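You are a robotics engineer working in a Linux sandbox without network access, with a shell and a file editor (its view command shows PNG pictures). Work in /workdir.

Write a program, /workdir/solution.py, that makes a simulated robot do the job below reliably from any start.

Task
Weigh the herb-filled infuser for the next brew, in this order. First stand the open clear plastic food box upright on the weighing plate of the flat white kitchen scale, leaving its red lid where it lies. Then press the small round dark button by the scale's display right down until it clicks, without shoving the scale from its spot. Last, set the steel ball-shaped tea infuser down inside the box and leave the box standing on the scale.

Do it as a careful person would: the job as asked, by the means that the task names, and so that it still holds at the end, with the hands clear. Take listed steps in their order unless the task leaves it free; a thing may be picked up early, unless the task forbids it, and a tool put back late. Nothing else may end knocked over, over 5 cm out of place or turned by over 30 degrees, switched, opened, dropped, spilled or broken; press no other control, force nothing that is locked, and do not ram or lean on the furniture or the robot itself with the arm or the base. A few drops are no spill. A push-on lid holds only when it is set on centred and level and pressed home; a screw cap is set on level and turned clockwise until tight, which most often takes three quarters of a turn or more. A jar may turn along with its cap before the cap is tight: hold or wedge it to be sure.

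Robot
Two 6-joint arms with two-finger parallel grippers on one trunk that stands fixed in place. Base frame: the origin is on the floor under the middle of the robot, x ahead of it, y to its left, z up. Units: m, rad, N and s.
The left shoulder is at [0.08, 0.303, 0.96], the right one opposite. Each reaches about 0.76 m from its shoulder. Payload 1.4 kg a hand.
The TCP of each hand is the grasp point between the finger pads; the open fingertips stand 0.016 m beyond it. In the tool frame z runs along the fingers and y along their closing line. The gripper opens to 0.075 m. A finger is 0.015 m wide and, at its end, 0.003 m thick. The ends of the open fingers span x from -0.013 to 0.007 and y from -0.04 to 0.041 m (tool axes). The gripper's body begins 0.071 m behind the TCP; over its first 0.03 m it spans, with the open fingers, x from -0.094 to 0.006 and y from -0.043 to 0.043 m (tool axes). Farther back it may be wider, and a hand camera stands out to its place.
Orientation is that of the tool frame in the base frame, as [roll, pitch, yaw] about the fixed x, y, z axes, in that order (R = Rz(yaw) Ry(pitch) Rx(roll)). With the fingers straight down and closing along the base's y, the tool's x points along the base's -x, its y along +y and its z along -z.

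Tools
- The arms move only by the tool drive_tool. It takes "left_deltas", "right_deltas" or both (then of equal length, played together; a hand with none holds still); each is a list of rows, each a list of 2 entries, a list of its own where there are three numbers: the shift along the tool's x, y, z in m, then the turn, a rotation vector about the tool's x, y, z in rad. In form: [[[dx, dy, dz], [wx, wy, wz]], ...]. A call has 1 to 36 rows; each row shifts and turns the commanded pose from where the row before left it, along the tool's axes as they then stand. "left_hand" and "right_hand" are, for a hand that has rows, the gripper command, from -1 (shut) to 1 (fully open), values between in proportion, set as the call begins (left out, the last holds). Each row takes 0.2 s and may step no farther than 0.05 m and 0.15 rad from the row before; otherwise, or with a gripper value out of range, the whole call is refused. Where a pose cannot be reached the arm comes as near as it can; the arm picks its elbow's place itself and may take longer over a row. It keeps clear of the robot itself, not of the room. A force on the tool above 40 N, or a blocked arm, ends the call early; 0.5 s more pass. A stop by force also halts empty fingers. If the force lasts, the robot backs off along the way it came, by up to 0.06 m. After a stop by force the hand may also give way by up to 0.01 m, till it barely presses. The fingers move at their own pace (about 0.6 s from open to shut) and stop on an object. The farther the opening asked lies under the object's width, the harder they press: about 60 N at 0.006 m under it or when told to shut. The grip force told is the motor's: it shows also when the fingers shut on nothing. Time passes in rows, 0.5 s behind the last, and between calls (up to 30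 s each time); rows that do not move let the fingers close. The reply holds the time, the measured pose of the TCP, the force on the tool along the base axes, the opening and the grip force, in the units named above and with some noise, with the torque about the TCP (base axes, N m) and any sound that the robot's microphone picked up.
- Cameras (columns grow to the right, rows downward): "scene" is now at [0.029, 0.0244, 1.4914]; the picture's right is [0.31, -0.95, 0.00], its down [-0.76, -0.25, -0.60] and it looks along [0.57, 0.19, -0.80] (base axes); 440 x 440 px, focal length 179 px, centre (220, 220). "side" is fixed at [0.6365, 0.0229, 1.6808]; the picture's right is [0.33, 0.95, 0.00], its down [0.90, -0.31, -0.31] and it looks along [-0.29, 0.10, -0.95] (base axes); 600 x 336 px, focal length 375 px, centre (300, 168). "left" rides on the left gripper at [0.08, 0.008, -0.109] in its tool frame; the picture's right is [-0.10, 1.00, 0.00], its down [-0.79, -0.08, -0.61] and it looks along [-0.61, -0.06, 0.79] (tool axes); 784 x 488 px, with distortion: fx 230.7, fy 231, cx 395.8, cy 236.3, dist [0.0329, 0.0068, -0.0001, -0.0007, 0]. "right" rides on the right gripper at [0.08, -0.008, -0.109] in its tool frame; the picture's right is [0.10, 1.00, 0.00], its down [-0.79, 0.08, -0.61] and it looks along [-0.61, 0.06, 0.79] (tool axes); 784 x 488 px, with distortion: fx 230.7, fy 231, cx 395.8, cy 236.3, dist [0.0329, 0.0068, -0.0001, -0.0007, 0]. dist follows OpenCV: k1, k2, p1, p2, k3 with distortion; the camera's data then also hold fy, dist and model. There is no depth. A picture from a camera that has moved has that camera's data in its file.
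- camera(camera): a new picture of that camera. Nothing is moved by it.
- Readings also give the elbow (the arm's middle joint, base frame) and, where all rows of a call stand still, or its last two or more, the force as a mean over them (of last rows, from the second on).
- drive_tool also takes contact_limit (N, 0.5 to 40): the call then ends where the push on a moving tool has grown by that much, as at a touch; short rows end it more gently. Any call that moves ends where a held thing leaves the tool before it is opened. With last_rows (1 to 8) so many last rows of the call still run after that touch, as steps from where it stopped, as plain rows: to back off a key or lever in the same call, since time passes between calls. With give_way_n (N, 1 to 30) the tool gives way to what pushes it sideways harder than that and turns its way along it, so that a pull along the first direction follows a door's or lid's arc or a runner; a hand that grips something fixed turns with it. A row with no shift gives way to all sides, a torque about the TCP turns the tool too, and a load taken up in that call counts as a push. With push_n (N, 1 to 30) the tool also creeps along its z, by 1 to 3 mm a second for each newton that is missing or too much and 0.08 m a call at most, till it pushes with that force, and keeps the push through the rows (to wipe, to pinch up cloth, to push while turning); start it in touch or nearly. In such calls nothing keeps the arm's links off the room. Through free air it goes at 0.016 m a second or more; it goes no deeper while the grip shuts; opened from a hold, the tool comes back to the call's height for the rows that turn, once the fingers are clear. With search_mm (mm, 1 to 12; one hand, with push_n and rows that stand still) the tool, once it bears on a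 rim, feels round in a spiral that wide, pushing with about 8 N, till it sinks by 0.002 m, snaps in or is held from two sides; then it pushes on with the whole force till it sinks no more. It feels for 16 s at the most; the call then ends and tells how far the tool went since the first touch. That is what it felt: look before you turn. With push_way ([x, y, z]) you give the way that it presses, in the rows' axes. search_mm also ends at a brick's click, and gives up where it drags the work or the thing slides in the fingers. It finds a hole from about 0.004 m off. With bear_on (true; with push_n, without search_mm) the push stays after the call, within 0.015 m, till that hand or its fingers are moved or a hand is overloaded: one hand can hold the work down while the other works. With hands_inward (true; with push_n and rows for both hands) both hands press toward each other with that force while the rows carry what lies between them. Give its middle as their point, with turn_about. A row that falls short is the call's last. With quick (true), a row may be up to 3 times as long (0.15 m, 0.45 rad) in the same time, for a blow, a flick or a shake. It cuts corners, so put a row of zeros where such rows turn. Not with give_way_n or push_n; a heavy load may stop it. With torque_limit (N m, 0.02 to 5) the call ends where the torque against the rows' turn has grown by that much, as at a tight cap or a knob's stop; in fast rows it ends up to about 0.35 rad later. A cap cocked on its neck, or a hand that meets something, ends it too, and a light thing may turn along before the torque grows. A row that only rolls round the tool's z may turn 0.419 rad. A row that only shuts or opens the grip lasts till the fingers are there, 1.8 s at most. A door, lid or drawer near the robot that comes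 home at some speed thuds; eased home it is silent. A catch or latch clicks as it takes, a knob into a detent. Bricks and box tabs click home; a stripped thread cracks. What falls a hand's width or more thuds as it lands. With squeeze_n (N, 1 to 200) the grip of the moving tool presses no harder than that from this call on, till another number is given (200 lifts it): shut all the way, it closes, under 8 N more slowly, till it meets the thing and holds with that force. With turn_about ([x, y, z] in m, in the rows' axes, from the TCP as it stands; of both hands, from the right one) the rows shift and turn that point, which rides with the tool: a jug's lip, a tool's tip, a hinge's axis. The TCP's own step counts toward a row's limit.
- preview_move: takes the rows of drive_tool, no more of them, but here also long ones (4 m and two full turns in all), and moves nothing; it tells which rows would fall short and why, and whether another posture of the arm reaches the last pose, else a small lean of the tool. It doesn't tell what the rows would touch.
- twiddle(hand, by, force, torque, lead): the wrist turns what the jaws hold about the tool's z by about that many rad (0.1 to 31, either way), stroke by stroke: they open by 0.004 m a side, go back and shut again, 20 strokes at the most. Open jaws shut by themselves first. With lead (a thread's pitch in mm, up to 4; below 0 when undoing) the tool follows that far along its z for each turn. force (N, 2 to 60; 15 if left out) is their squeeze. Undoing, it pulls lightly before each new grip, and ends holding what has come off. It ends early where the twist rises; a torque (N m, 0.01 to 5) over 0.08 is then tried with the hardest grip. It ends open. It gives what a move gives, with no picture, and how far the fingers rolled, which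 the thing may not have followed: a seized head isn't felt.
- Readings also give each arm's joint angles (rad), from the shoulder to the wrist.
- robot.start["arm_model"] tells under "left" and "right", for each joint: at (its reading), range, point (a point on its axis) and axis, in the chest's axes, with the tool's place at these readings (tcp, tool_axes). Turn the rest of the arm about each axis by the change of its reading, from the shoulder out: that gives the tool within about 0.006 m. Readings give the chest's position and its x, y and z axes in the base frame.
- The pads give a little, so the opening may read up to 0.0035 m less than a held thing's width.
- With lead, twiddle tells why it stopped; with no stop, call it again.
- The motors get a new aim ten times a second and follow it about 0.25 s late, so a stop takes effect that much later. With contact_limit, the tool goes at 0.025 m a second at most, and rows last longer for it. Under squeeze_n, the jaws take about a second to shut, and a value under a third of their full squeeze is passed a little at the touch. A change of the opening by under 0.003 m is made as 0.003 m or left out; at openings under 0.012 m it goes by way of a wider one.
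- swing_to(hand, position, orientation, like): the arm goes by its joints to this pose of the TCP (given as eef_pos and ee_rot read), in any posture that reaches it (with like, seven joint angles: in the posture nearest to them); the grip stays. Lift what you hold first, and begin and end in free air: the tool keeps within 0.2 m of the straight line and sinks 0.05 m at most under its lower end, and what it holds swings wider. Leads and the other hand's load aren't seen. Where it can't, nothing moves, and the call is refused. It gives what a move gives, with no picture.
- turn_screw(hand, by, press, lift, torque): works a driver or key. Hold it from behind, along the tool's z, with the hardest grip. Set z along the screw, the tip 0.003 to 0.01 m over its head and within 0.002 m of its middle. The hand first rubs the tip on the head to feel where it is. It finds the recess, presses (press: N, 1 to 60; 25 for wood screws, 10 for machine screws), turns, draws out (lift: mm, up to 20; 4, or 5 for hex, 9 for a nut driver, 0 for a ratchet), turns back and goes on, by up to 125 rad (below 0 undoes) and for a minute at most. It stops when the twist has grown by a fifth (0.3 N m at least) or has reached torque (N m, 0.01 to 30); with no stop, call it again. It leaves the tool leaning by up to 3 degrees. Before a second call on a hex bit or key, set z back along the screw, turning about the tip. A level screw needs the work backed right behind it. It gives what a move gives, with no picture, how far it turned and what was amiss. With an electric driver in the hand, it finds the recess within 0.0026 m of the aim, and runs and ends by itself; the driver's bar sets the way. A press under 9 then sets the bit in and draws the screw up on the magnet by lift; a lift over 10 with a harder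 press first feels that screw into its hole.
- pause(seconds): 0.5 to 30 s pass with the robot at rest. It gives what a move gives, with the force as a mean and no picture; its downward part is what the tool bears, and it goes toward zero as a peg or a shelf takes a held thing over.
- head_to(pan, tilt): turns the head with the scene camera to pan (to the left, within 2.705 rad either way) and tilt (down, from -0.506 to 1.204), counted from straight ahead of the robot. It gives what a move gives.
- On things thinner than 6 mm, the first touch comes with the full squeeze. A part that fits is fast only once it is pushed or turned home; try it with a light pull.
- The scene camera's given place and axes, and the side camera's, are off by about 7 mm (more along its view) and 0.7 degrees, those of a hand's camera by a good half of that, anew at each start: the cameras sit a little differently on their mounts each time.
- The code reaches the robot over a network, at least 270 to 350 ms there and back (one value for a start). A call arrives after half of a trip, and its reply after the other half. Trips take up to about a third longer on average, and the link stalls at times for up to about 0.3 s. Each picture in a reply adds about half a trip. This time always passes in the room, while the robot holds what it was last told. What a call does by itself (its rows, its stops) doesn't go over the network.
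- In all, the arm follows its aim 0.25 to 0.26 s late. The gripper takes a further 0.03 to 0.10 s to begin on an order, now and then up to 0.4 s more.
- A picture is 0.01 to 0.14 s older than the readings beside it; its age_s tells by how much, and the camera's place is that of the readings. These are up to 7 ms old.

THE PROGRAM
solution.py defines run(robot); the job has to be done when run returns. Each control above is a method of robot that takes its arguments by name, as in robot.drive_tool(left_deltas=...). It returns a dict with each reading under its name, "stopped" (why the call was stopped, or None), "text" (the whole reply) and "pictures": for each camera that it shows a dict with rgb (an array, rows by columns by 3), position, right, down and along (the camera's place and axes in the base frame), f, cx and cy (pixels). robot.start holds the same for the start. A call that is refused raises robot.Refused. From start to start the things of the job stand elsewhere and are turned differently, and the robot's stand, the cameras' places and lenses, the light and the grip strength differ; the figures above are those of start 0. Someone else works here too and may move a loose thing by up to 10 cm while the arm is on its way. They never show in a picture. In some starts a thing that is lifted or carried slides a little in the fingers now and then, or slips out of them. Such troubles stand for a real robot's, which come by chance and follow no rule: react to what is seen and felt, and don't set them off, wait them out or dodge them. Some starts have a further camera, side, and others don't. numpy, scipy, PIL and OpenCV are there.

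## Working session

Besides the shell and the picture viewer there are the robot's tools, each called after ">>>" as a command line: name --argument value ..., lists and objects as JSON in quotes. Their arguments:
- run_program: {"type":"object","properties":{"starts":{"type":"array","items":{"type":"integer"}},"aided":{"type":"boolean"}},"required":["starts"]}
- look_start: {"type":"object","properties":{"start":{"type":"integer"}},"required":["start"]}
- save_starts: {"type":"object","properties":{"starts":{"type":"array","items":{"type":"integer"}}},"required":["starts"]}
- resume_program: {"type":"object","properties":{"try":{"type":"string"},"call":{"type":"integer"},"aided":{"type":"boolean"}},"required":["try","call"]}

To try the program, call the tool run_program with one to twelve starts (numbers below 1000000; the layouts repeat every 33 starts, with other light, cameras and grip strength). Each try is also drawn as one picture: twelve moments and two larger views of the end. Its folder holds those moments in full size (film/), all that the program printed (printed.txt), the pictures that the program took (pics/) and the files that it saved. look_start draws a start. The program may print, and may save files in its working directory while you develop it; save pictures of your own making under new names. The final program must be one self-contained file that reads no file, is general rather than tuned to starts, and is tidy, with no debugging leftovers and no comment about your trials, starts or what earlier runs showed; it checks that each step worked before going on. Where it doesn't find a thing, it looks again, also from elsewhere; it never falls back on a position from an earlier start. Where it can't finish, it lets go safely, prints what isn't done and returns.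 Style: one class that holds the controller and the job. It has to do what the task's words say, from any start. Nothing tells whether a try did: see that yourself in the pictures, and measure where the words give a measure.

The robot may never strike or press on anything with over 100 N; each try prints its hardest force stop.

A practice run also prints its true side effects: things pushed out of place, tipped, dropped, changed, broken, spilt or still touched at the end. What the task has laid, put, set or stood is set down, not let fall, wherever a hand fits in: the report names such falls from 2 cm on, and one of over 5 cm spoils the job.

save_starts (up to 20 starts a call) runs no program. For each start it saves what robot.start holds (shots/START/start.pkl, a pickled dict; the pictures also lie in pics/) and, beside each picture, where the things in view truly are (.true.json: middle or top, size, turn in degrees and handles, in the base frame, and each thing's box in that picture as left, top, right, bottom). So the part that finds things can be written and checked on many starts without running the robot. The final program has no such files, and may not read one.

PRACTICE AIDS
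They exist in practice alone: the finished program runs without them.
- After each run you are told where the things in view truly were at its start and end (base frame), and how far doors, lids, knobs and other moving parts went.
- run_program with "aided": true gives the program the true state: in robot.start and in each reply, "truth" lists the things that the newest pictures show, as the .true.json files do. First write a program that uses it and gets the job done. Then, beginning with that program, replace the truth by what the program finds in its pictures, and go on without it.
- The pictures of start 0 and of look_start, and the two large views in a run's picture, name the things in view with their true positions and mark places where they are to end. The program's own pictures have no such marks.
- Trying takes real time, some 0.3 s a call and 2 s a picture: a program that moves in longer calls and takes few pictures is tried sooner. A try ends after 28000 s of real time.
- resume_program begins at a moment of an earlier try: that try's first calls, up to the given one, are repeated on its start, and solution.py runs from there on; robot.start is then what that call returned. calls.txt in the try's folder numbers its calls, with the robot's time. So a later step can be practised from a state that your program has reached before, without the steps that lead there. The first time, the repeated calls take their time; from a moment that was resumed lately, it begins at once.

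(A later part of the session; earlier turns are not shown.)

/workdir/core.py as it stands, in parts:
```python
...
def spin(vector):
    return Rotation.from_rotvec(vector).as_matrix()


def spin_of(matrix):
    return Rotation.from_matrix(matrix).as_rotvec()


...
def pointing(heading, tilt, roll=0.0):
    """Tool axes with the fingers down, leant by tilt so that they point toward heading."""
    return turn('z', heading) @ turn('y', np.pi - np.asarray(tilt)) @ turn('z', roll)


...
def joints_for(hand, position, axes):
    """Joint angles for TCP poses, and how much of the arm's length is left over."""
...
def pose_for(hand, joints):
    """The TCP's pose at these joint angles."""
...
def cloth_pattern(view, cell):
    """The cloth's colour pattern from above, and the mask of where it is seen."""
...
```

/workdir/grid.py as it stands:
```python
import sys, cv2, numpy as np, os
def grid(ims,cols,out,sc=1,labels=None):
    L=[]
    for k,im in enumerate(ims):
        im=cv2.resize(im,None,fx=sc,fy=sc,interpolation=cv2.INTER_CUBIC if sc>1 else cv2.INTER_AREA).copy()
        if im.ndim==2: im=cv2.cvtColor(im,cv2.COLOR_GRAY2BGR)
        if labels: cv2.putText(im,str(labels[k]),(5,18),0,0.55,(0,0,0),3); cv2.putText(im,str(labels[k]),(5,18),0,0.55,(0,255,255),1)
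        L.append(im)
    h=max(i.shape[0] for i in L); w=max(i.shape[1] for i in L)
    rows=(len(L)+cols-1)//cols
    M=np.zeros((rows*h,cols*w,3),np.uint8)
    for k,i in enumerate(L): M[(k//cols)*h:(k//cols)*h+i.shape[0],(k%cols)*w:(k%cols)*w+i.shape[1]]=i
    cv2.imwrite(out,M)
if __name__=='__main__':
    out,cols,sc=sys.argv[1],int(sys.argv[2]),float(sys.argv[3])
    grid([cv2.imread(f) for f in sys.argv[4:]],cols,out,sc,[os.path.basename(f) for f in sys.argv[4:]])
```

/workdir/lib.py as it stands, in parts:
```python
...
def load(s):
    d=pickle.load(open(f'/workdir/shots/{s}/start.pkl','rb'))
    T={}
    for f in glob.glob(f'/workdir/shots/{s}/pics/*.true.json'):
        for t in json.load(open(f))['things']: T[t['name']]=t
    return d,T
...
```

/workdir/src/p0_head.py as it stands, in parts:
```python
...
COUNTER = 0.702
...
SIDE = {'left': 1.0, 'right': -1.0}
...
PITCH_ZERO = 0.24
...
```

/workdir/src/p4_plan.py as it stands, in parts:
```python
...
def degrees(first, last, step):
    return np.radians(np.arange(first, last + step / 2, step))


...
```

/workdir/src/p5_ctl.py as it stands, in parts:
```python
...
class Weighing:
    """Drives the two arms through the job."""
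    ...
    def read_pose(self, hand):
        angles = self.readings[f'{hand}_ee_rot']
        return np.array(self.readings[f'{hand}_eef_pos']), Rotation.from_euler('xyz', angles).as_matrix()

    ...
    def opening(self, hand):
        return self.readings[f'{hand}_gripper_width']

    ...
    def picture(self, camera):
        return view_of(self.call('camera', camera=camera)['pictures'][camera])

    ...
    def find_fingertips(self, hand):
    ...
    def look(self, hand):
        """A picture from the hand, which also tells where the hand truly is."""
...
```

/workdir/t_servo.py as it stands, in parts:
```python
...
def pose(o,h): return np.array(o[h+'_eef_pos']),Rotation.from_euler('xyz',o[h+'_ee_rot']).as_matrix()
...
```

```bash
cd /workdir; python3 - <<'EOF'
import pickle,numpy as np
from core import *
np.set_printoptions(precision=3,suppress=True,linewidth=200)
for run,a,b in (('006_start1',86,111),('006_start6',76,97),('006_start15',84,103)):
    st,L=pickle.load(open(f'runs/{run}/log.pkl','rb'))
    print(run)
    for n,(name,k,o) in enumerate(L):
        if a<=n+1<=b and 'right_deltas' in k:
            P=np.array(o['right_eef_pos']);R=Rotation.from_euler('xyz',o['right_ee_rot']).as_matrix()
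            q,sp=joints_for('right',P,R)
            tr={t['name']:t for t in o.get('truth',[])}
            print(n+1,np.array(o['right_joint angles']),'ik',q,'spare %.1f'%(sp*1000),P,tr.get('steel tea infuser',{}).get('centre'))
st,L=pickle.load(open(f'runs/006_start1/log.pkl','rb'))
for n,(name,k,o) in enumerate(L):
    if o['stopped']: print(n+1,o['stopped'])
EOF
```

```text
006_start1
87 [0.38  0.798 0.    1.817 0.354 1.56  0.012] ik [ 0.38   0.797  1.577  0.354 -0.011  0.012] spare 152.3 [ 0.414 -0.156  0.719] [0.419, -0.146, 0.721]
89 [0.38  0.599 0.    1.751 0.641 1.562 0.012] ik [ 0.381  0.596  1.515  0.638 -0.008  0.014] spare 141.0 [ 0.41  -0.158  0.804] [0.414, -0.148, 0.801]
91 [ 0.555  1.428  0.     0.265  0.829  1.571 -0.389] ik [ 0.556  1.405  0.073  0.803  0.001 -0.389] spare 0.3 [0.611 0.022 0.808] [0.639, 0.057, 0.891]
93 [ 0.557  1.379  0.     0.278  0.75   1.571 -0.389] ik [ 0.556  1.382  0.031  0.755 -0.001 -0.39 ] spare 0.1 [0.629 0.034 0.844] [0.625, 0.048, 0.85]
94 [ 0.557  1.368  0.     0.279  0.749  1.571 -0.389] ik [ 0.556  1.34   0.096  0.719 -0.    -0.389] spare 0.6 [0.63  0.035 0.85 ] [0.618, 0.043, 0.815]
95 [ 0.557  1.435  0.     0.278  0.805  1.571 -0.393] ik [ 0.557  1.42   0.068  0.789 -0.001 -0.393] spare 0.3 [0.612 0.024 0.802] [0.612, 0.039, 0.791]
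96 [ 0.557  1.496  0.     0.269  0.651  1.571 -0.393] ik [ 0.556  1.472  0.075  0.626 -0.    -0.392] spare 0.4 [0.633 0.037 0.785] [0.626, 0.048, 0.748]
97 [ 0.557  1.468  0.     0.429  0.606  1.571 -0.393] ik [ 0.556  1.465  0.198  0.601 -0.    -0.394] spare 2.5 [0.616 0.026 0.748] [0.622, 0.046, 0.746]
98 [ 0.555  1.463  0.     0.429  0.609  1.571 -0.391] ik [ 0.556  1.46   0.195  0.607 -0.002 -0.392] spare 2.4 [0.617 0.026 0.751] [0.635, 0.055, 0.792]
99 [ 0.557  1.477  0.     0.405  0.627  1.571 -0.393] ik [ 0.556  1.472  0.175  0.622  0.    -0.392] spare 2.0 [0.616 0.025 0.749] [0.647, 0.063, 0.854]
101 [ 0.555  1.454  0.     0.433  0.548  1.571 -0.391] ik [ 0.555  1.451  0.198  0.546  0.001 -0.39 ] spare 2.5 [0.629 0.033 0.763] [0.611, 0.039, 0.779]
102 [ 0.557  1.435  0.     0.487  0.508  1.569 -0.389] ik [ 0.557  1.434  0.249  0.508 -0.001 -0.389] spare 4.0 [0.628 0.034 0.759] [0.607, 0.037, 0.767]
103 [ 0.555  1.464  0.     0.447  0.539  1.567 -0.394] ik [ 0.556  1.458  0.22   0.531 -0.003 -0.393] spare 3.1 [0.625 0.032 0.752] [0.606, 0.037, 0.766]
104 [ 0.559  1.466  0.     0.447  0.555  1.569 -0.391] ik [ 0.557  1.467  0.208  0.555 -0.002 -0.392] spare 2.8 [0.622 0.031 0.748] [0.604, 0.035, 0.762]
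106 [ 0.557  1.489  0.     0.4    0.565  1.569 -0.391] ik [ 0.556  1.49   0.157  0.568 -0.004 -0.392] spare 1.6 [0.625 0.033 0.75 ] [0.617, 0.033, 0.743]
108 [ 0.557  1.415  0.     0.286  0.759  1.567 -0.391] ik [ 0.557  1.399  0.079  0.742 -0.003 -0.39 ] spare 0.4 [0.622 0.03  0.816] [0.613, 0.031, 0.743]
110 [-0.771  0.45   0.     1.335  1.497  1.6   -0.215] ik [-0.772  0.448  1.097  1.497  0.029 -0.214] spare 75.7 [ 0.273 -0.527  0.973] [0.62, -0.1, 0.731]
006_start6
76 [ 0.506  0.476  0.     1.927  0.531  1.576 -0.131] ik [ 0.507  0.474  1.69   0.528  0.006 -0.131] spare 173.6 [ 0.375 -0.133  0.81 ] [0.37, -0.126, 0.806]
78 [ 0.504  1.407  0.     0.283  0.513  1.67  -0.565] ik [ 0.504  1.39   0.075  0.497  0.098 -0.565] spare 0.4 [0.692 0.003 0.864] [0.699, 0.017, 0.893]
80 [ 0.504  1.445  0.     0.244  0.545  1.67  -0.564] ik [ 0.504  1.415  0.069  0.51   0.101 -0.564] spare 0.3 [0.689 0.002 0.848] [0.692, 0.013, 0.852]
81 [ 0.504  1.477  0.     0.304  0.508  1.676 -0.569] ik [ 0.504  1.479  0.06   0.51   0.105 -0.569] spare 0.2 [ 0.683 -0.003  0.808] [0.69, 0.011, 0.833]
82 [ 0.504  1.468  0.     0.288  0.518  1.674 -0.576] ik [ 0.504  1.461  0.06   0.513  0.101 -0.577] spare 0.2 [ 0.685 -0.001  0.82 ] [0.699, 0.016, 0.888]
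83 [ 0.506  1.515  0.     0.269  0.36   1.676 -0.576] ik [ 0.507  1.509  0.04   0.356  0.105 -0.577] spare 0.1 [0.705 0.011 0.823] [0.683, 0.007, 0.756]
84 [ 0.506  1.517  0.     0.271  0.377  1.676 -0.578] ik [ 0.507  1.501  0.062  0.361  0.106 -0.578] spare 0.2 [0.702 0.009 0.817] [0.682, 0.006, 0.75]
85 [ 0.508  1.583  0.     0.309  0.403  1.679 -0.576] ik [ 0.507  1.577  0.08   0.396  0.108 -0.576] spare 0.4 [ 0.682 -0.002  0.753] [0.684, 0.007, 0.747]
86 [ 0.504  1.541  0.     0.358  0.372  1.672 -0.571] ik [ 0.503  1.532  0.139  0.36   0.1   -0.571] spare 1.2 [ 0.686 -0.001  0.764] [0.699, 0.016, 0.81]
88 [ 0.506  1.566  0.     0.298  0.34   1.674 -0.571] ik [ 0.506  1.546  0.099  0.32   0.102 -0.57 ] spare 0.6 [0.696 0.006 0.778] [0.708, 0.021, 0.855]
89 [ 0.506  1.581  0.     0.323  0.356  1.674 -0.571] ik [ 0.506  1.572  0.104  0.343  0.103 -0.571] spare 0.7 [0.687 0.001 0.754] [0.681, 0.006, 0.789]
90 [ 0.506  1.567  0.     0.295  0.344  1.672 -0.571] ik [ 0.506  1.548  0.096  0.322  0.101 -0.569] spare 0.6 [0.696 0.006 0.777] [0.673, 0.003, 0.77]
91 [ 0.506  1.564  0.     0.325  0.304  1.672 -0.569] ik [ 0.505  1.558  0.096  0.298  0.101 -0.569] spare 0.6 [0.698 0.007 0.774] [0.674, 0.003, 0.766]
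93 [ 0.504  1.569  0.     0.307  0.346  1.676 -0.571] ik [ 0.505  1.563  0.079  0.34   0.104 -0.572] spare 0.4 [0.694 0.004 0.771] [0.693, 0.007, 0.743]
95 [ 0.506  1.522  0.     0.297  0.475  1.676 -0.571] ik [ 0.505  1.519  0.064  0.471  0.104 -0.571] spare 0.3 [ 0.683 -0.002  0.787] [0.692, 0.008, 0.743]
97 [-0.82   0.337  0.     1.419  1.452  1.604 -0.419] ik [-0.821  0.337  1.18   1.452  0.034 -0.419] spare 87.2 [ 0.249 -0.538  0.986] [0.689, -0.003, 0.743]
006_start15
84 [0.164 0.513 0.    1.868 0.407 1.548 0.075] ik [ 0.165  0.511  1.63   0.404 -0.023  0.074] spare 162.1 [ 0.458 -0.227  0.814] [0.456, -0.232, 0.805]
86 [ 0.342  1.204  0.     0.78   0.155  1.386 -0.572] ik [ 0.343  1.204  0.542  0.154 -0.183 -0.572] spare 18.8 [ 0.716 -0.059  0.85 ] [0.722, -0.067, 0.83]
88 [ 0.379  1.203  0.     0.897  0.042  1.424 -0.572] ik [ 0.379  1.203  0.658  0.041 -0.145 -0.574] spare 27.7 [ 0.703 -0.044  0.821] [0.709, -0.052, 0.802]
89 [ 0.375  1.159  0.     0.908  0.033  1.426 -0.576] ik [ 0.376  1.159  0.67   0.033 -0.146 -0.575] spare 28.7 [ 0.707 -0.044  0.847] [0.714, -0.051, 0.826]
90 [ 0.375  1.159  0.     0.909  0.031  1.438 -0.574] ik [ 0.375  1.159  0.671  0.031 -0.132 -0.574] spare 28.8 [ 0.708 -0.047  0.847] [0.714, -0.053, 0.826]
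91 [ 0.375  1.241  0.     0.93  -0.073  1.436 -0.574] ik [ 0.375  1.241  0.691 -0.073 -0.135 -0.575] spare 30.5 [ 0.708 -0.046  0.803] [0.715, -0.052, 0.784]
92 [ 0.379  1.283  0.     0.916 -0.091  1.44  -0.565] ik [ 0.38   1.282  0.679 -0.093 -0.13  -0.566] spare 29.5 [ 0.706 -0.044  0.783] [0.714, -0.053, 0.765]
93 [ 0.375  1.285  0.     0.915 -0.089  1.433 -0.569] ik [ 0.375  1.284  0.675 -0.089 -0.139 -0.568] spare 29.1 [ 0.707 -0.046  0.783] [0.713, -0.052, 0.764]
94 [ 0.377  1.285  0.     0.922 -0.087  1.438 -0.572] ik [ 0.377  1.284  0.684 -0.09  -0.132 -0.573] spare 29.9 [ 0.705 -0.046  0.78 ] [0.711, -0.054, 0.76]
96 [ 0.375  1.285  0.     0.925 -0.101  1.436 -0.572] ik [ 0.375  1.285  0.685 -0.102 -0.133 -0.573] spare 29.9 [ 0.707 -0.047  0.781] [0.713, -0.053, 0.762]
97 [ 0.377  1.299  0.     0.925 -0.119  1.438 -0.572] ik [ 0.377  1.298  0.687 -0.121 -0.133 -0.572] spare 30.1 [ 0.707 -0.046  0.775] [0.713, -0.053, 0.756]
98 [ 0.375  1.311  0.     0.916 -0.122  1.433 -0.576] ik [ 0.375  1.31   0.677 -0.123 -0.139 -0.576] spare 29.3 [ 0.707 -0.046  0.771] [0.714, -0.053, 0.752]
100 [ 0.375  1.311  0.     0.916 -0.124  1.433 -0.576] ik [ 0.375  1.311  0.676 -0.124 -0.138 -0.576] spare 29.2 [ 0.708 -0.046  0.771] [0.728, -0.051, 0.742]
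102 [ 0.374  1.196  0.     0.899  0.03   1.433 -0.576] ik [ 0.373  1.195  0.662  0.029 -0.14  -0.576] spare 28.0 [ 0.706 -0.047  0.827] [0.728, -0.051, 0.742]
76 stopped in row 13 (right hand): the arm was blocked; the commanded pose is now the measured one
91 stopped in row 16 (right hand): the arm was blocked; the commanded pose is now the measured one
99 stopped in row 1 (right hand): the arm was blocked; the commanded pose is now the measured one
```

```bash
cd /workdir; python3 grid.py v/a.png 3 0.66 $(ls runs/006_start1/pics/*_right.png | tail -6) $(ls runs/006_start6/pics/*_right.png | tail -6)
```

```text
(no output)
```

View /workdir/v/a.png

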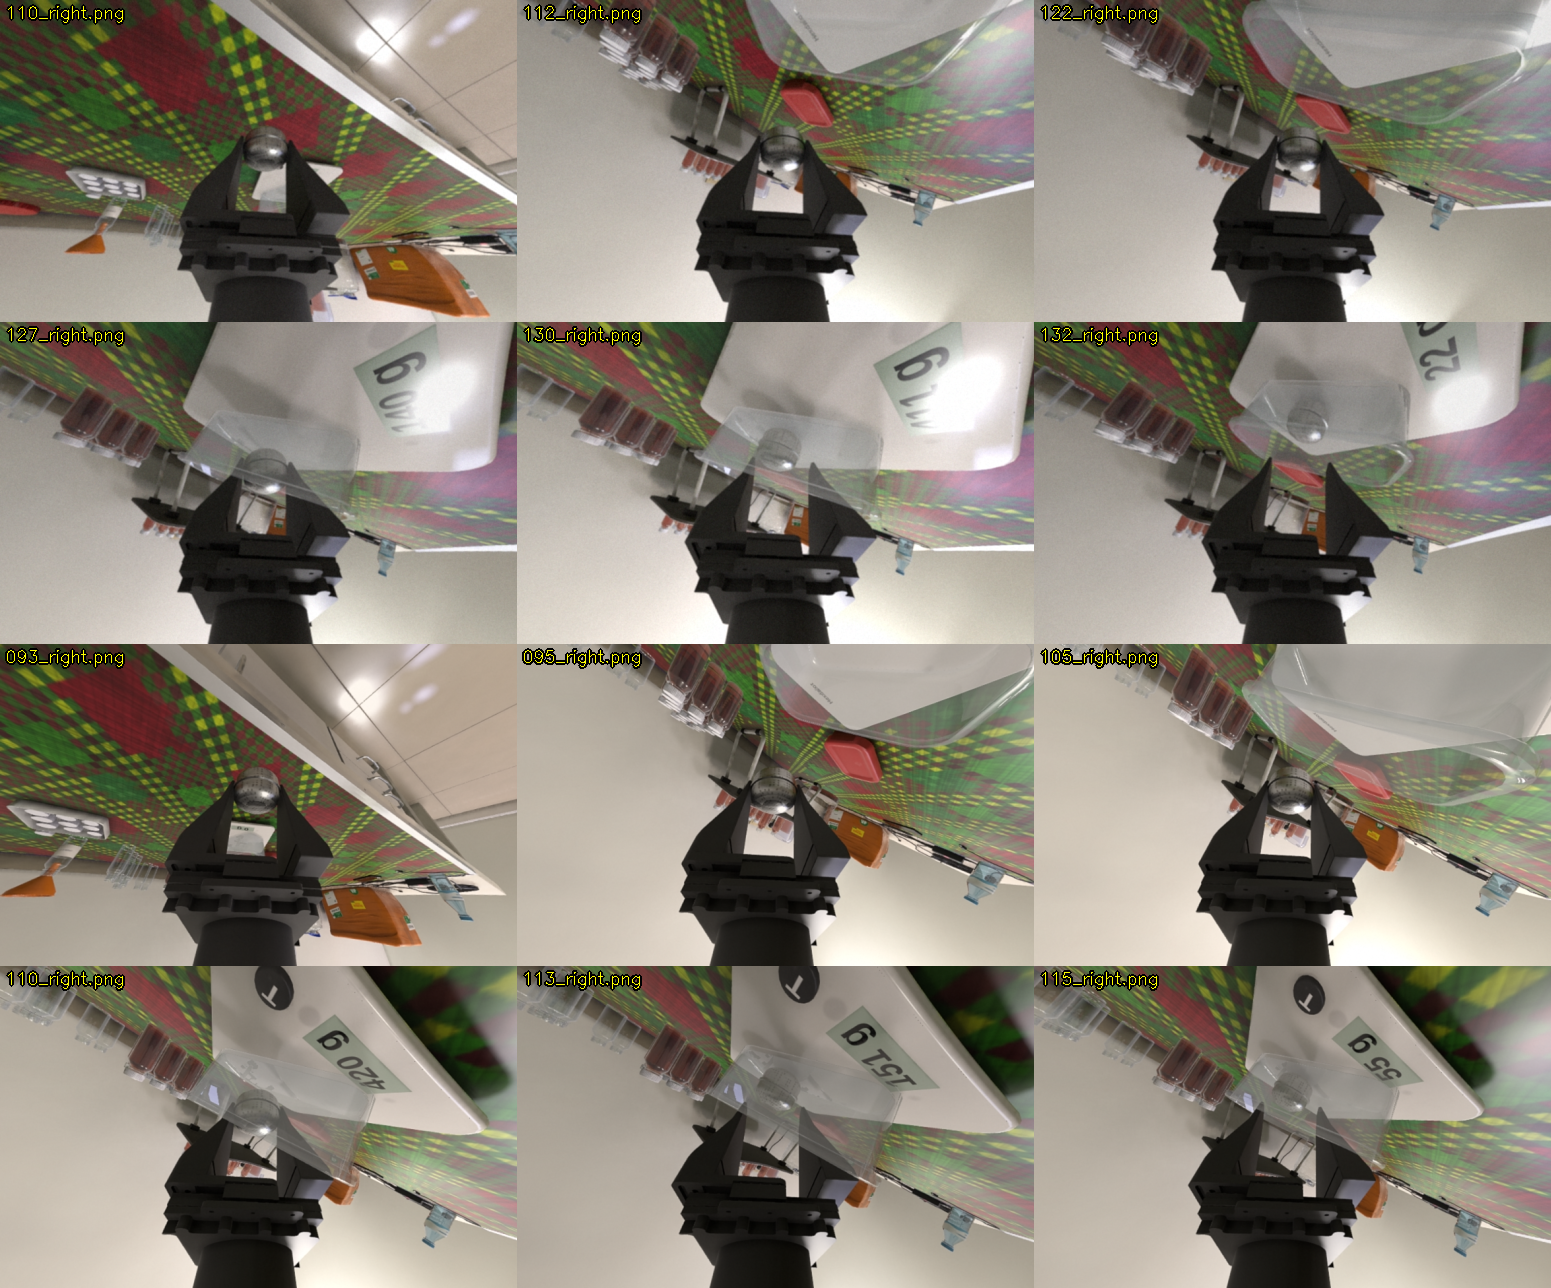

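```bash
cd /workdir; cat > rp.py <<'EOF'
import pickle,glob,os,re,numpy as np,cv2
def walk(run):
    """yields (n, camera, picture, readings, truth, tag) for each picture of a run"""
    st,L=pickle.load(open(f'/workdir/runs/{run}/log.pkl','rb'))
    files=[f for f in sorted(glob.glob(f'/workdir/runs/{run}/pics/*.png')) if not os.path.basename(f).startswith('000')]
    rd=dict(st); i=0
    for n,(name,k,o) in enumerate(L):
        if isinstance(o,str): continue
        rd.update(o)
        for c,p in o['pictures'].items():
            assert files[i].endswith(c+'.png'),(files[i],c)
            p=dict(p); p['file']=files[i]; i+=1
            yield n+1,c,p,dict(rd),{t['name']:t for t in o.get('truth',[])}
def rgb(f): return cv2.imread(f)[...,::-1].copy()
def full(p): return {**p,'rgb':rgb(p['file'])}
EOF
cat > t_collect.py <<'EOF'
import sys,pickle,importlib.util
from rp import *
import numpy as np
exec(''.join(open(f).read() for f in sorted(glob.glob('src/p[0-5]_*.py'))))
class Mock:
    start={}
    def camera(s,camera): return {'pictures':{camera:full(s.p)}}
for run in sys.argv[1:]:
    m=Mock(); W=Weighing(m); out=[]; seen=set()
    for n,c,p,rd,T in walk(run):
        m.p=p; W.readings=rd
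        if c=='scene':
            v=W.picture(c); v.agree=-1
            if W.cloth is None: W.cloth={cell: cloth_pattern(v, cell) for cell in (0.006, 0.003)}
        elif c not in seen: W.find_fingertips(c); seen.add(c); continue
        else: v=W.look(c)
        d=dict(n=n,cam=c,file=p['file'],position=v.position,axes=v.axes,focal=v.focal,centre=v.centre,lens=v.lens,free=np.packbits(v.free>.5),agree=v.agree,T=T)
        if c!='scene': d.update(read=W.read_pose(c),true=W.pose(c),opening=W.opening(c),force=rd[c+'_ft_force'],tips=W.tips[c],q=rd[c+'_joint angles'])
        out.append(d)
    pickle.dump(out,open(f'v/{run}.pkl','wb')); print(run,[d['agree'] for d in out])
EOF
(python3 t_collect.py 006_start1 006_start3 006_start6 & python3 t_collect.py 006_start9 006_start11 006_start15; wait)
```

```text
006_start1 [-1, 184, 121, 66, 69, 94, 65, 46, 36, 27, 101, -1, 42, 146, 128, 109, 108, 110, 108, 3, 138, 75, 87, 183, 4, 0, 38, 40, 0, -1]
006_start3 [-1, 65, 28, 12, 13, 21, 35, 12, 0, 0, 28, -1, 218, 146, 134, 126, 125, 125, 124, 152, 108, 69, 74, 126, 136, 65, 56, 60, 124, -1]
006_start6 [-1, 47, 44, 28, 27, 36, 35, 34, 17, 15, 41, -1, 31, 64, 62, 62, 60, 59, 59, 155, 100, 58, 74, 144, 5, 0, 9, 10, 9, -1]
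006_start9 [-1, 131, 79, 38, 44, 47, 84, 94, 83, 74, 135, -1, 223, 132, 117, 103, 102, 102, 100, 168, 120, 72, 91, 159, 149, 40, 35, 35, 94, -1]
006_start11 [-1, 89, 47, 22, 24, 46, 45, 12, 9, 8, 43, -1, 113, 111, 99, 97, 95, 95, 96, 90, 75, 57, 57, 85, 39, 17, 10, 10, 37, -1]
006_start15 [-1, 131, 84, 37, 40, 82, 45, 30, 17, 13, 42, -1, 160, 127, 115, 97, 97, 97, 97, 252, 173, 94, 104, 211, 36, 12, 12, 11, 9, -1]
```

```bash
cd /workdir; cat > t_model.py <<'EOF'
import sys,pickle,glob
exec(''.join(open(f).read() for f in sorted(glob.glob('src/p[0-5]_*.py'))))
np.set_printoptions(precision=1,suppress=True,linewidth=220,floatmode='fixed',sign=' ')
def qread(d):
    q=np.array(d['q']); return np.array([q[0],q[1],q[3]-0.24,q[4],q[5]-np.pi/2,q[6]])
def grav(q):
    a=np.cumsum([q[1],q[2],q[3]+PITCH_ZERO])
    s=np.sin(a); return np.array([0,0.5*s[0]+0.35*s[1]+0.15*s[2],0.7*s[1]+0.3*s[2],s[2]*np.cos(q[4]),0,0])
def model(x,h,d):
    q=joints_for(h,*d['read'])[0]
    p,R=pose_for(h,q+x[:6]+np.r_[0,x[18:21],0,0]*grav(q))
    p=p+R@x[12:15]; R=R@spin(x[15:18])
    c=np.array([.55,0,COUNTER]); S=spin(x[9:12])
    return S@((p-c)*(1+x[21]))+c+x[6:9],S@R
def res1(x,h,d):
    p,R=model(x,h,d); return np.r_[p-d['true'][0],spin_of(R@d['true'][1].T)]
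PR=np.r_[.02,.02,.03,.06,.04,.06,[.012]*2,.006,[.012]*3,[.003]*3,[.01]*3,[.02]*3,.01]
def fit(h,D):
    if not D: return np.zeros(22)
    return least_squares(lambda x:np.concatenate([res1(x,h,d)/np.r_[[.001]*3,[.004]*3] for d in D]+[x/PR]),np.zeros(22),x_scale=PR).x
if __name__=='__main__':
  for f in sorted(glob.glob('v/006*.pkl')):
    V=pickle.load(open(f,'rb'))
    for h in SIDE:
        D=[d for d in V if d['cam']==h and d['agree']>=25]
        x=fit(h,D); r=np.array([res1(x,h,d) for d in D])
        print(f[6:-4],h,len(D),'rms mm',r[:,:3].std(0)*1000,'deg',np.degrees(r[:,3:].std(0)),'dq',np.degrees(x[:6]),'base',x[6:9]*1000,'sag',np.degrees(x[18:21]))
        # prediction at the first look after a long move
        for i in range(1,len(D)):
            if np.linalg.norm(D[i]['read'][0][:2]-D[i-1]['read'][0][:2])>.08:
                x=fit(h,D[:i]); e=res1(x,h,D[i]); e0=res1(x,h,D[i-1])
                old=(D[i-1]['true'][0]-D[i-1]['read'][0])-(D[i]['true'][0]-D[i]['read'][0])
                print('      jump n',D[i]['n'],'model err',(e-e0)[:3]*1000,np.degrees((e-e0)[3:]),' const-shift err',old*1000)
EOF
python3 t_model.py
```

```text
start1 left 10 rms mm [ 0.9  0.7  0.7] deg [ 0.2  0.1  0.2] dq [ 1.4  0.1 -1.3  1.0  2.8 -5.0] base [-7.5 13.5  3.7] sag [ 1.1  0.2 -0.3]
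      jump n 25 model err [ 3.3 -2.1  3.6] [-0.3 -0.3 -0.1]  const-shift err [ 3.1 -3.7  1.5]
start1 right 13 rms mm [ 1.8  1.3  0.7] deg [ 0.2  0.2  0.1] dq [ 0.4  2.5 -2.7 -7.2 -0.5 -3.0] base [-43.7  -8.9   4.0] sag [-0.4 -0.6  1.4]
      jump n 81 model err [-2.1 -1.8  5.2] [-0.2 -0.0 -0.0]  const-shift err [-11.4  -3.0   0.6]
      jump n 105 model err [ 6.7  6.7 -1.1] [-0.0 -0.1 -0.4]  const-shift err [ 24.0   9.4 -12.9]
start11 left 5 rms mm [ 0.6  0.8  0.6] deg [ 0.0  0.1  0.1] dq [ 0.8  0.1  0.1  1.9  1.9 -1.8] base [ 5.0  3.2  0.7] sag [ 0.1  0.1  0.8]
      jump n 19 model err [ 5.6 -1.3  1.2] [-0.1 -1.5  0.7]  const-shift err [ 3.5 -1.8  4.1]
start11 right 14 rms mm [ 0.2  0.6  0.7] deg [ 0.1  0.1  0.1] dq [-0.5  0.0 -0.2  2.8 -1.1 -6.7] base [ 15.4   2.5   7.6] sag [ 1.0  1.2  0.1]
      jump n 67 model err [ 2.6 -0.5 -0.0] [-0.8  0.3  0.2]  const-shift err [ 3.1 -7.3  1.5]
      jump n 83 model err [-0.6  1.5  1.7] [ 0.3 -0.1  0.0]  const-shift err [-5.6  9.8  8.7]
start15 left 8 rms mm [ 0.4  0.7  0.2] deg [ 0.0  0.1  0.1] dq [-0.4 -0.3  0.3 -1.1 -1.6 -1.5] base [ 0.6 -3.6  3.3] sag [ 0.4  0.4 -0.2]
      jump n 22 model err [ 3.1  2.4  3.1] [-0.4 -0.1 -0.1]  const-shift err [ 0.0  2.1  3.2]
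start15 right 13 rms mm [ 0.2  0.6  0.7] deg [ 0.1  0.1  0.1] dq [-0.6  0.3 -0.7  3.7  1.4 -4.3] base [16.9  2.5 -1.1] sag [-0.2  0.5  1.1]
      jump n 70 model err [-0.5 -2.7 -0.1] [-0.1  0.2 -0.1]  const-shift err [ 3.0 -5.7 -3.6]
      jump n 87 model err [-0.3  1.4  0.3] [-0.1 -0.6 -0.1]  const-shift err [-6.4  5.3 12.1]
start3 left 4 rms mm [ 0.1  0.6  0.5] deg [ 0.0  0.1  0.1] dq [ 1.0  0.2  0.2  1.0  1.1 -0.5] base [ 25.9   1.1   0.3] sag [ 0.3  0.1  0.1]
      jump n 25 model err [-3.4 -4.2  1.6] [-0.4  0.8  0.2]  const-shift err [-3.0 -4.2  3.8]
start3 right 17 rms mm [ 0.2  0.7  0.4] deg [ 0.1  0.1  0.2] dq [-0.3 -0.2 -0.3  0.4 -0.5  0.3] base [27.7 -2.9  6.7] sag [ 1.1  0.1 -0.1]
      jump n 65 model err [-2.5 -3.3  3.3] [-0.5 -0.0 -0.1]  const-shift err [-2.1 -1.6  0.8]
      jump n 83 model err [-2.1  3.6 -0.3] [ 0.4 -0.2 -0.3]  const-shift err [ 2.9  2.6 -0.6]
start6 left 8 rms mm [ 0.9  0.5  0.5] deg [ 0.1  0.2  0.1] dq [-0.4  0.1  0.0  0.2 -2.9  2.6] base [-9.3  3.0 -2.6] sag [-0.9  0.6  0.3]
      jump n 20 model err [ 4.2  3.1 -6.2] [ 1.4  0.2  0.1]  const-shift err [-0.5 -8.4 -6.4]
start6 right 12 rms mm [ 1.1  0.3  0.3] deg [ 0.1  0.1  0.2] dq [ 1.0  1.0 -1.3 -4.1 -1.1  6.1] base [-26.7  -7.9   1.9] sag [-0.4  0.5  1.4]
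      jump n 67 model err [-4.1  1.5  4.4] [-0.0  0.3  0.6]  const-shift err [-10.9  -0.7   5.4]
start9 left 10 rms mm [ 0.2  0.4  0.4] deg [ 0.0  0.1  0.1] dq [ 0.7 -0.2 -0.6  0.4 -0.1  0.9] base [-6.6 11.7  2.2] sag [ 0.6  0.3  0.5]
      jump n 24 model err [ 1.4 -1.3  1.8] [-0.5  0.0 -0.2]  const-shift err [-1.2 -0.1  0.1]
start9 right 17 rms mm [ 0.3  0.5  0.6] deg [ 0.1  0.1  0.1] dq [ 0.6 -0.1  0.7  1.6 -0.1  0.5] base [ 11.3   9.5   6.6] sag [ 0.6  0.3  0.4]
      jump n 71 model err [-0.6 -2.6  0.7] [-0.4 -0.3  0.1]  const-shift err [-1.1 -5.9  0.3]
      jump n 87 model err [-1.3 -0.8  0.0] [ 0.1 -0.0  0.0]  const-shift err [ 0.5  4.0  4.3]
```

```bash
cd /workdir; cat > t_model2.py <<'EOF'
import t_model as M, pickle, glob, numpy as np
from t_model import *
for name,PR in (('narrow',M.PR),('wide',np.r_[.03,.08,.12,.15,.05,.08,[.01]*2,.004,[.012]*3,[.003]*3,[.01]*3,[.02]*3,.01]),
   ('wide nosag',np.r_[.03,.08,.12,.15,.05,.08,[.01]*2,.004,[.012]*3,[.003]*3,[.01]*3,[.0001]*3,.01]),
   ('tooltwist',np.r_[.02,.02,.03,.03,.03,.03,[.01]*2,.004,[.012]*3,[.003]*3,[.06]*3,[.02]*3,.01]),
   ('both',np.r_[.03,.05,.08,.1,.05,.08,[.01]*2,.004,[.012]*3,[.005]*3,[.04]*3,[.02]*3,.01])):
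  M.PR=PR; J=[]; print(name)
  for f in sorted(glob.glob('v/006*.pkl')):
    V=pickle.load(open(f,'rb'))
    for h in SIDE:
        D=[d for d in V if d['cam']==h and d['agree']>=25]
        x=fit(h,D); r=np.array([res1(x,h,d) for d in D])
        if name in('wide','both') and h=='right': print('  ',f[6:-4],h,len(D),'rms',r[:,:3].std(0)*1000,'dq',np.degrees(x[:6]),'base',x[6:9]*1000,'tool',x[12:15]*1000,np.degrees(x[15:18]),'sag',np.degrees(x[18:21]))
        for i in range(1,len(D)):
            if np.linalg.norm(D[i]['read'][0][:2]-D[i-1]['read'][0][:2])>.08:
                x=fit(h,D[:i]); J.append((res1(x,h,D[i])-res1(x,h,D[i-1]))[:3]*1000)
  J=np.array(J); print('   jumps rms',np.sqrt((J**2).mean(0)),'max',np.abs(J).max(0))
EOF
python3 t_model2.py
```

```text
narrow
   jumps rms [ 3.2  2.8  2.8] max [ 6.7  6.7  6.2]
wide
   start1 right 13 rms [ 1.7  1.3  0.7] dq [ 0.6  3.8 -3.7 -7.5 -0.6 -3.1] base [-42.8  -9.2   5.5] tool [-1.9  4.4 -5.8] [ 0.2  0.2 -0.2] sag [-1.3  0.3  1.4]
   start11 right 14 rms [ 0.3  0.6  0.7] dq [-0.6 -0.1 -0.4  3.2 -1.1 -6.8] base [ 14.4   3.5   5.2] tool [ 0.3 -0.1 -2.1] [-0.1  0.3 -0.1] sag [ 1.0  1.1  0.1]
   start15 right 13 rms [ 0.2  0.6  0.7] dq [-0.8  0.6 -1.2  3.9  1.4 -4.4] base [15.0  4.1 -0.5] tool [ 0.5  0.3  0.3] [-0.4 -0.2 -0.1] sag [-0.3  0.7  1.1]
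   start3 right 17 rms [ 0.2  0.7  0.4] dq [-0.5 -0.8 -0.1  0.4 -0.5  0.3] base [26.4 -1.4  4.1] tool [ 3.7  2.2 -2.0] [-0.1 -0.2 -0.1] sag [ 1.4  0.1 -0.1]
   start6 right 12 rms [ 1.0  0.3  0.3] dq [ 1.2  1.6 -1.6 -4.3 -1.1  6.2] base [-25.4  -9.4   2.4] tool [-1.3  1.5 -0.8] [ 0.1 -0.2  0.1] sag [-0.8  0.8  1.6]
   start9 right 17 rms [ 0.3  0.5  0.6] dq [ 0.7 -0.7  1.3  1.5 -0.1  0.5] base [ 12.4   9.1   3.8] tool [ 1.2  0.4 -1.6] [ 0.1 -0.3 -0.0] sag [ 0.8  0.1  0.4]
   jumps rms [ 5.7  3.3  2.5] max [ 18.0   6.4   5.6]
wide nosag
   jumps rms [ 5.8  3.5  2.7] max [ 17.6   7.4   5.2]
tooltwist
   jumps rms [ 3.6  3.5  4.5] max [ 8.2  7.8  9.9]
both
   start1 right 13 rms [ 1.7  1.2  0.8] dq [ 0.6  3.7 -3.6 -7.3 -0.3 -2.0] base [-41.8  -9.1   4.2] tool [-2.3  4.9 -7.4] [-0.1  0.1 -1.3] sag [-1.2  0.3  1.0]
   start11 right 14 rms [ 0.3  0.6  0.7] dq [-0.4 -0.2 -0.1  2.4 -0.6 -5.5] base [ 14.6   3.5   4.5] tool [ 2.5 -1.1 -3.6] [-0.5  1.0 -1.2] sag [ 1.0  1.1 -0.1]
   start15 right 13 rms [ 0.2  0.5  0.7] dq [-0.7  0.5 -1.1  4.0  1.7 -3.5] base [15.0  3.8 -0.4] tool [ 0.7  0.2  0.6] [-0.6 -0.2 -0.9] sag [-0.3  0.6  1.0]
   start3 right 17 rms [ 0.2  0.6  0.4] dq [-0.4 -0.5 -0.2  0.1  0.3  0.6] base [26.8 -0.9  3.7] tool [ 5.7  3.4 -3.0] [-0.8  0.1 -0.4] sag [ 1.1  0.1 -0.1]
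   start6 right 12 rms [ 1.0  0.3  0.3] dq [ 1.1  1.6 -1.7 -3.3 -1.7  5.5] base [-23.3 -11.1   2.0] tool [-4.3  3.6 -1.1] [ 0.8 -1.1  0.8] sag [-0.8  0.8  1.6]
   start9 right 17 rms [ 0.3  0.5  0.6] dq [ 0.7 -0.4  1.2  1.9 -0.2  0.4] base [ 12.8   9.3   3.5] tool [ 0.4  0.1 -1.9] [ 0.2 -0.6  0.1] sag [ 0.5  0.1  0.4]
   jumps rms [ 4.7  4.0  3.7] max [ 10.1   8.4   8.1]
```

```bash
cd /workdir; cat > t_model3.py <<'EOF'
import t_model as M, pickle, glob, numpy as np, re
from t_model import *
M.PR=np.r_[.02,.02,.03,.08,.05,.08,[.03]*2,.015,[.012]*3,[.002]*3,[.007]*3,[.02]*3,.01]
for f in sorted(glob.glob('v/006*.pkl')):
    V=pickle.load(open(f,'rb')); run=f[2:-4]
    st,L=pickle.load(open(f'runs/{run}/log.pkl','rb'))
    txt=open(f'runs/{run}/printed.txt').read()
    b=np.array(re.findall(r'# button \[(.*?)\]',txt)[-1].split(),float); tb=np.array(V[0]['T']['kitchen scale tare button']['handles'][0])
    off=b-tb
    for h in SIDE:
        D=[d for d in V if d['cam']==h and d['agree']>=25]
        x=fit(h,D)
        rd=(np.array(st[h+'_eef_pos']),Rotation.from_euler('xyz',st[h+'_ee_rot']).as_matrix())
        e=model(x,h,{'read':rd})[0]-rd[0]-off
        out=[]
        for P,t in (((.45,.15*SIDE[h],.80),0),((.45,.3*SIDE[h],.80),0),((.5,.1*SIDE[h],.75),0.3)):
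            rd2=(np.array(P),pointing(0,t)); out.append((model(x,h,{'read':rd2})[0]-rd2[0]-off)*1000)
        print(run[4:],h[0],'map',off[:2]*1000,'dq',np.degrees(x[:6]),'base',(x[6:9]-off)*1000,'| err at start',e*1000,'|',*out[:2])
EOF
python3 t_model3.py
```

```text
start1 l map [-6.0 10.9] dq [ 1.2  0.3 -1.2  1.0  2.7 -5.2] base [-0.3  4.2  6.7] | err at start [-1.1 -5.0  7.9] | [-1.0 -0.6  5.0] [-2.0 -1.7  5.3]
start1 r map [-6.0 10.9] dq [ 0.1  2.6 -2.8 -7.5 -0.6 -3.1] base [-40.9 -16.9   5.5] | err at start [  5.5  15.3   0.5] | [ 3.0  5.8 -0.9] [ 7.0 -3.2 -0.0]
start11 l map [-3.9 -2.2] dq [ 0.7  0.2  0.1  1.9  1.9 -1.8] base [ 9.7  6.4  1.1] | err at start [-0.2 -4.7  3.0] | [-1.1  5.5  2.3] [-2.0  2.0  3.1]
start11 r map [-3.9 -2.2] dq [-0.4  0.3 -0.4  2.8 -1.1 -6.9] base [ 19.9   3.8  11.3] | err at start [ 1.6 -7.3  1.6] | [ 1.3 -6.1  2.3] [ 0.4  0.1  2.4]
start15 l map [ 5.8 -3.5] dq [-0.3 -0.2  0.3 -1.3 -1.7 -1.5] base [-5.2 -1.5  5.0] | err at start [-2.7  0.7  0.9] | [-2.9 -0.2  0.5] [-3.5  0.8  1.2]
start15 r map [ 5.8 -3.5] dq [-0.5  0.2 -0.7  3.7  1.3 -4.4] base [12.3  5.0 -1.4] | err at start [ 4.6 -9.2  1.9] | [ 1.5 -8.2  2.7] [-1.8 -3.2  3.3]
start3 l map [21.9 -1.0] dq [ 0.7  0.1  0.6  1.3  1.1 -0.6] base [ 8.4  3.5  2.1] | err at start [-1.9 -7.9 -0.5] | [-1.8  5.5 -0.0] [-3.8  1.3  1.2]
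start3 r map [21.9 -1.0] dq [ 0.0 -0.1 -0.3  0.4 -0.6  0.2] base [ 7.4 -5.0 10.0] | err at start [-4.4 -2.7  6.7] | [-1.4 -3.2  4.8] [-0.3 -3.2  5.7]
start6 l map [-13.8  12.1] dq [-0.3  0.1 -0.3  0.5 -2.9  2.7] base [ 3.1 -9.2 -5.6] | err at start [  2.1 -11.4  -6.1] | [ 5.7 -2.6 -3.1] [ 3.8 -4.8 -2.4]
start6 r map [-13.8  12.1] dq [ 0.9  1.0 -1.4 -4.4 -1.0  6.2] base [-15.3 -18.8   1.7] | err at start [ 3.5  8.5 -4.4] | [ 6.7  5.6 -3.1] [12.2  2.1 -2.8]
start9 l map [-5.0 14.0] dq [ 0.5 -0.0 -0.7  0.3 -0.1  0.8] base [-0.6  0.4  5.1] | err at start [-7.0  7.1  3.2] | [-0.9  5.2  3.1] [-2.2  6.2  3.1]
start9 r map [-5.0 14.0] dq [ 0.6  0.1  0.6  1.4 -0.0  0.5] base [16.0 -4.1  9.9] | err at start [ 1.1 -9.7  0.6] | [ 0.2 -4.3  2.5] [ 1.3 -0.3  3.2]
```

```bash
cd /workdir; python3 - <<'EOF'
import pickle,cv2,numpy as np
from grid import grid
ims=[]
for run,idx in (('006_start3',(5,7,10,12,24)),('006_start9',(5,7,10,12,24)),('006_start11',(10,12,24,28))):
    V=pickle.load(open(f'v/{run}.pkl','rb'))
    for i in idx:
        im=cv2.imread(V[i]['file'])[:340,100:684].copy(); cv2.putText(im,f'{run[4:]} {i} {V[i]["cam"]}',(5,330),0,.6,(0,255,255),2); ims.append(cv2.resize(im,None,fx=.87,fy=.87,interpolation=cv2.INTER_AREA))
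sc=[]
for run in ('006_start3','006_start9','006_start11'):
    V=pickle.load(open(f'v/{run}.pkl','rb'))
    for i in (11,29):
        T=V[i]['T']['kitchen scale']['centre']; c=(np.array(T)-V[i]['position'])@V[i]['axes']; u=(c[:2]/c[2]*V[i]['focal']+V[i]['centre']).astype(int)
        sc.append(cv2.resize(cv2.imread(V[i]['file'])[u[1]-25:u[1]+24,u[0]-28:u[0]+28],None,fx=3,fy=3,interpolation=cv2.INTER_CUBIC))
m=np.vstack([np.hstack(sc[0::2]),np.hstack(sc[1::2])]); ims.append(cv2.resize(m,ims[0].shape[1::-1]))
cv2.imwrite('v/a.png',np.vstack([np.hstack(ims[i:i+3]) for i in range(0,15,3)]))
EOF
```

```text
(no output)
```

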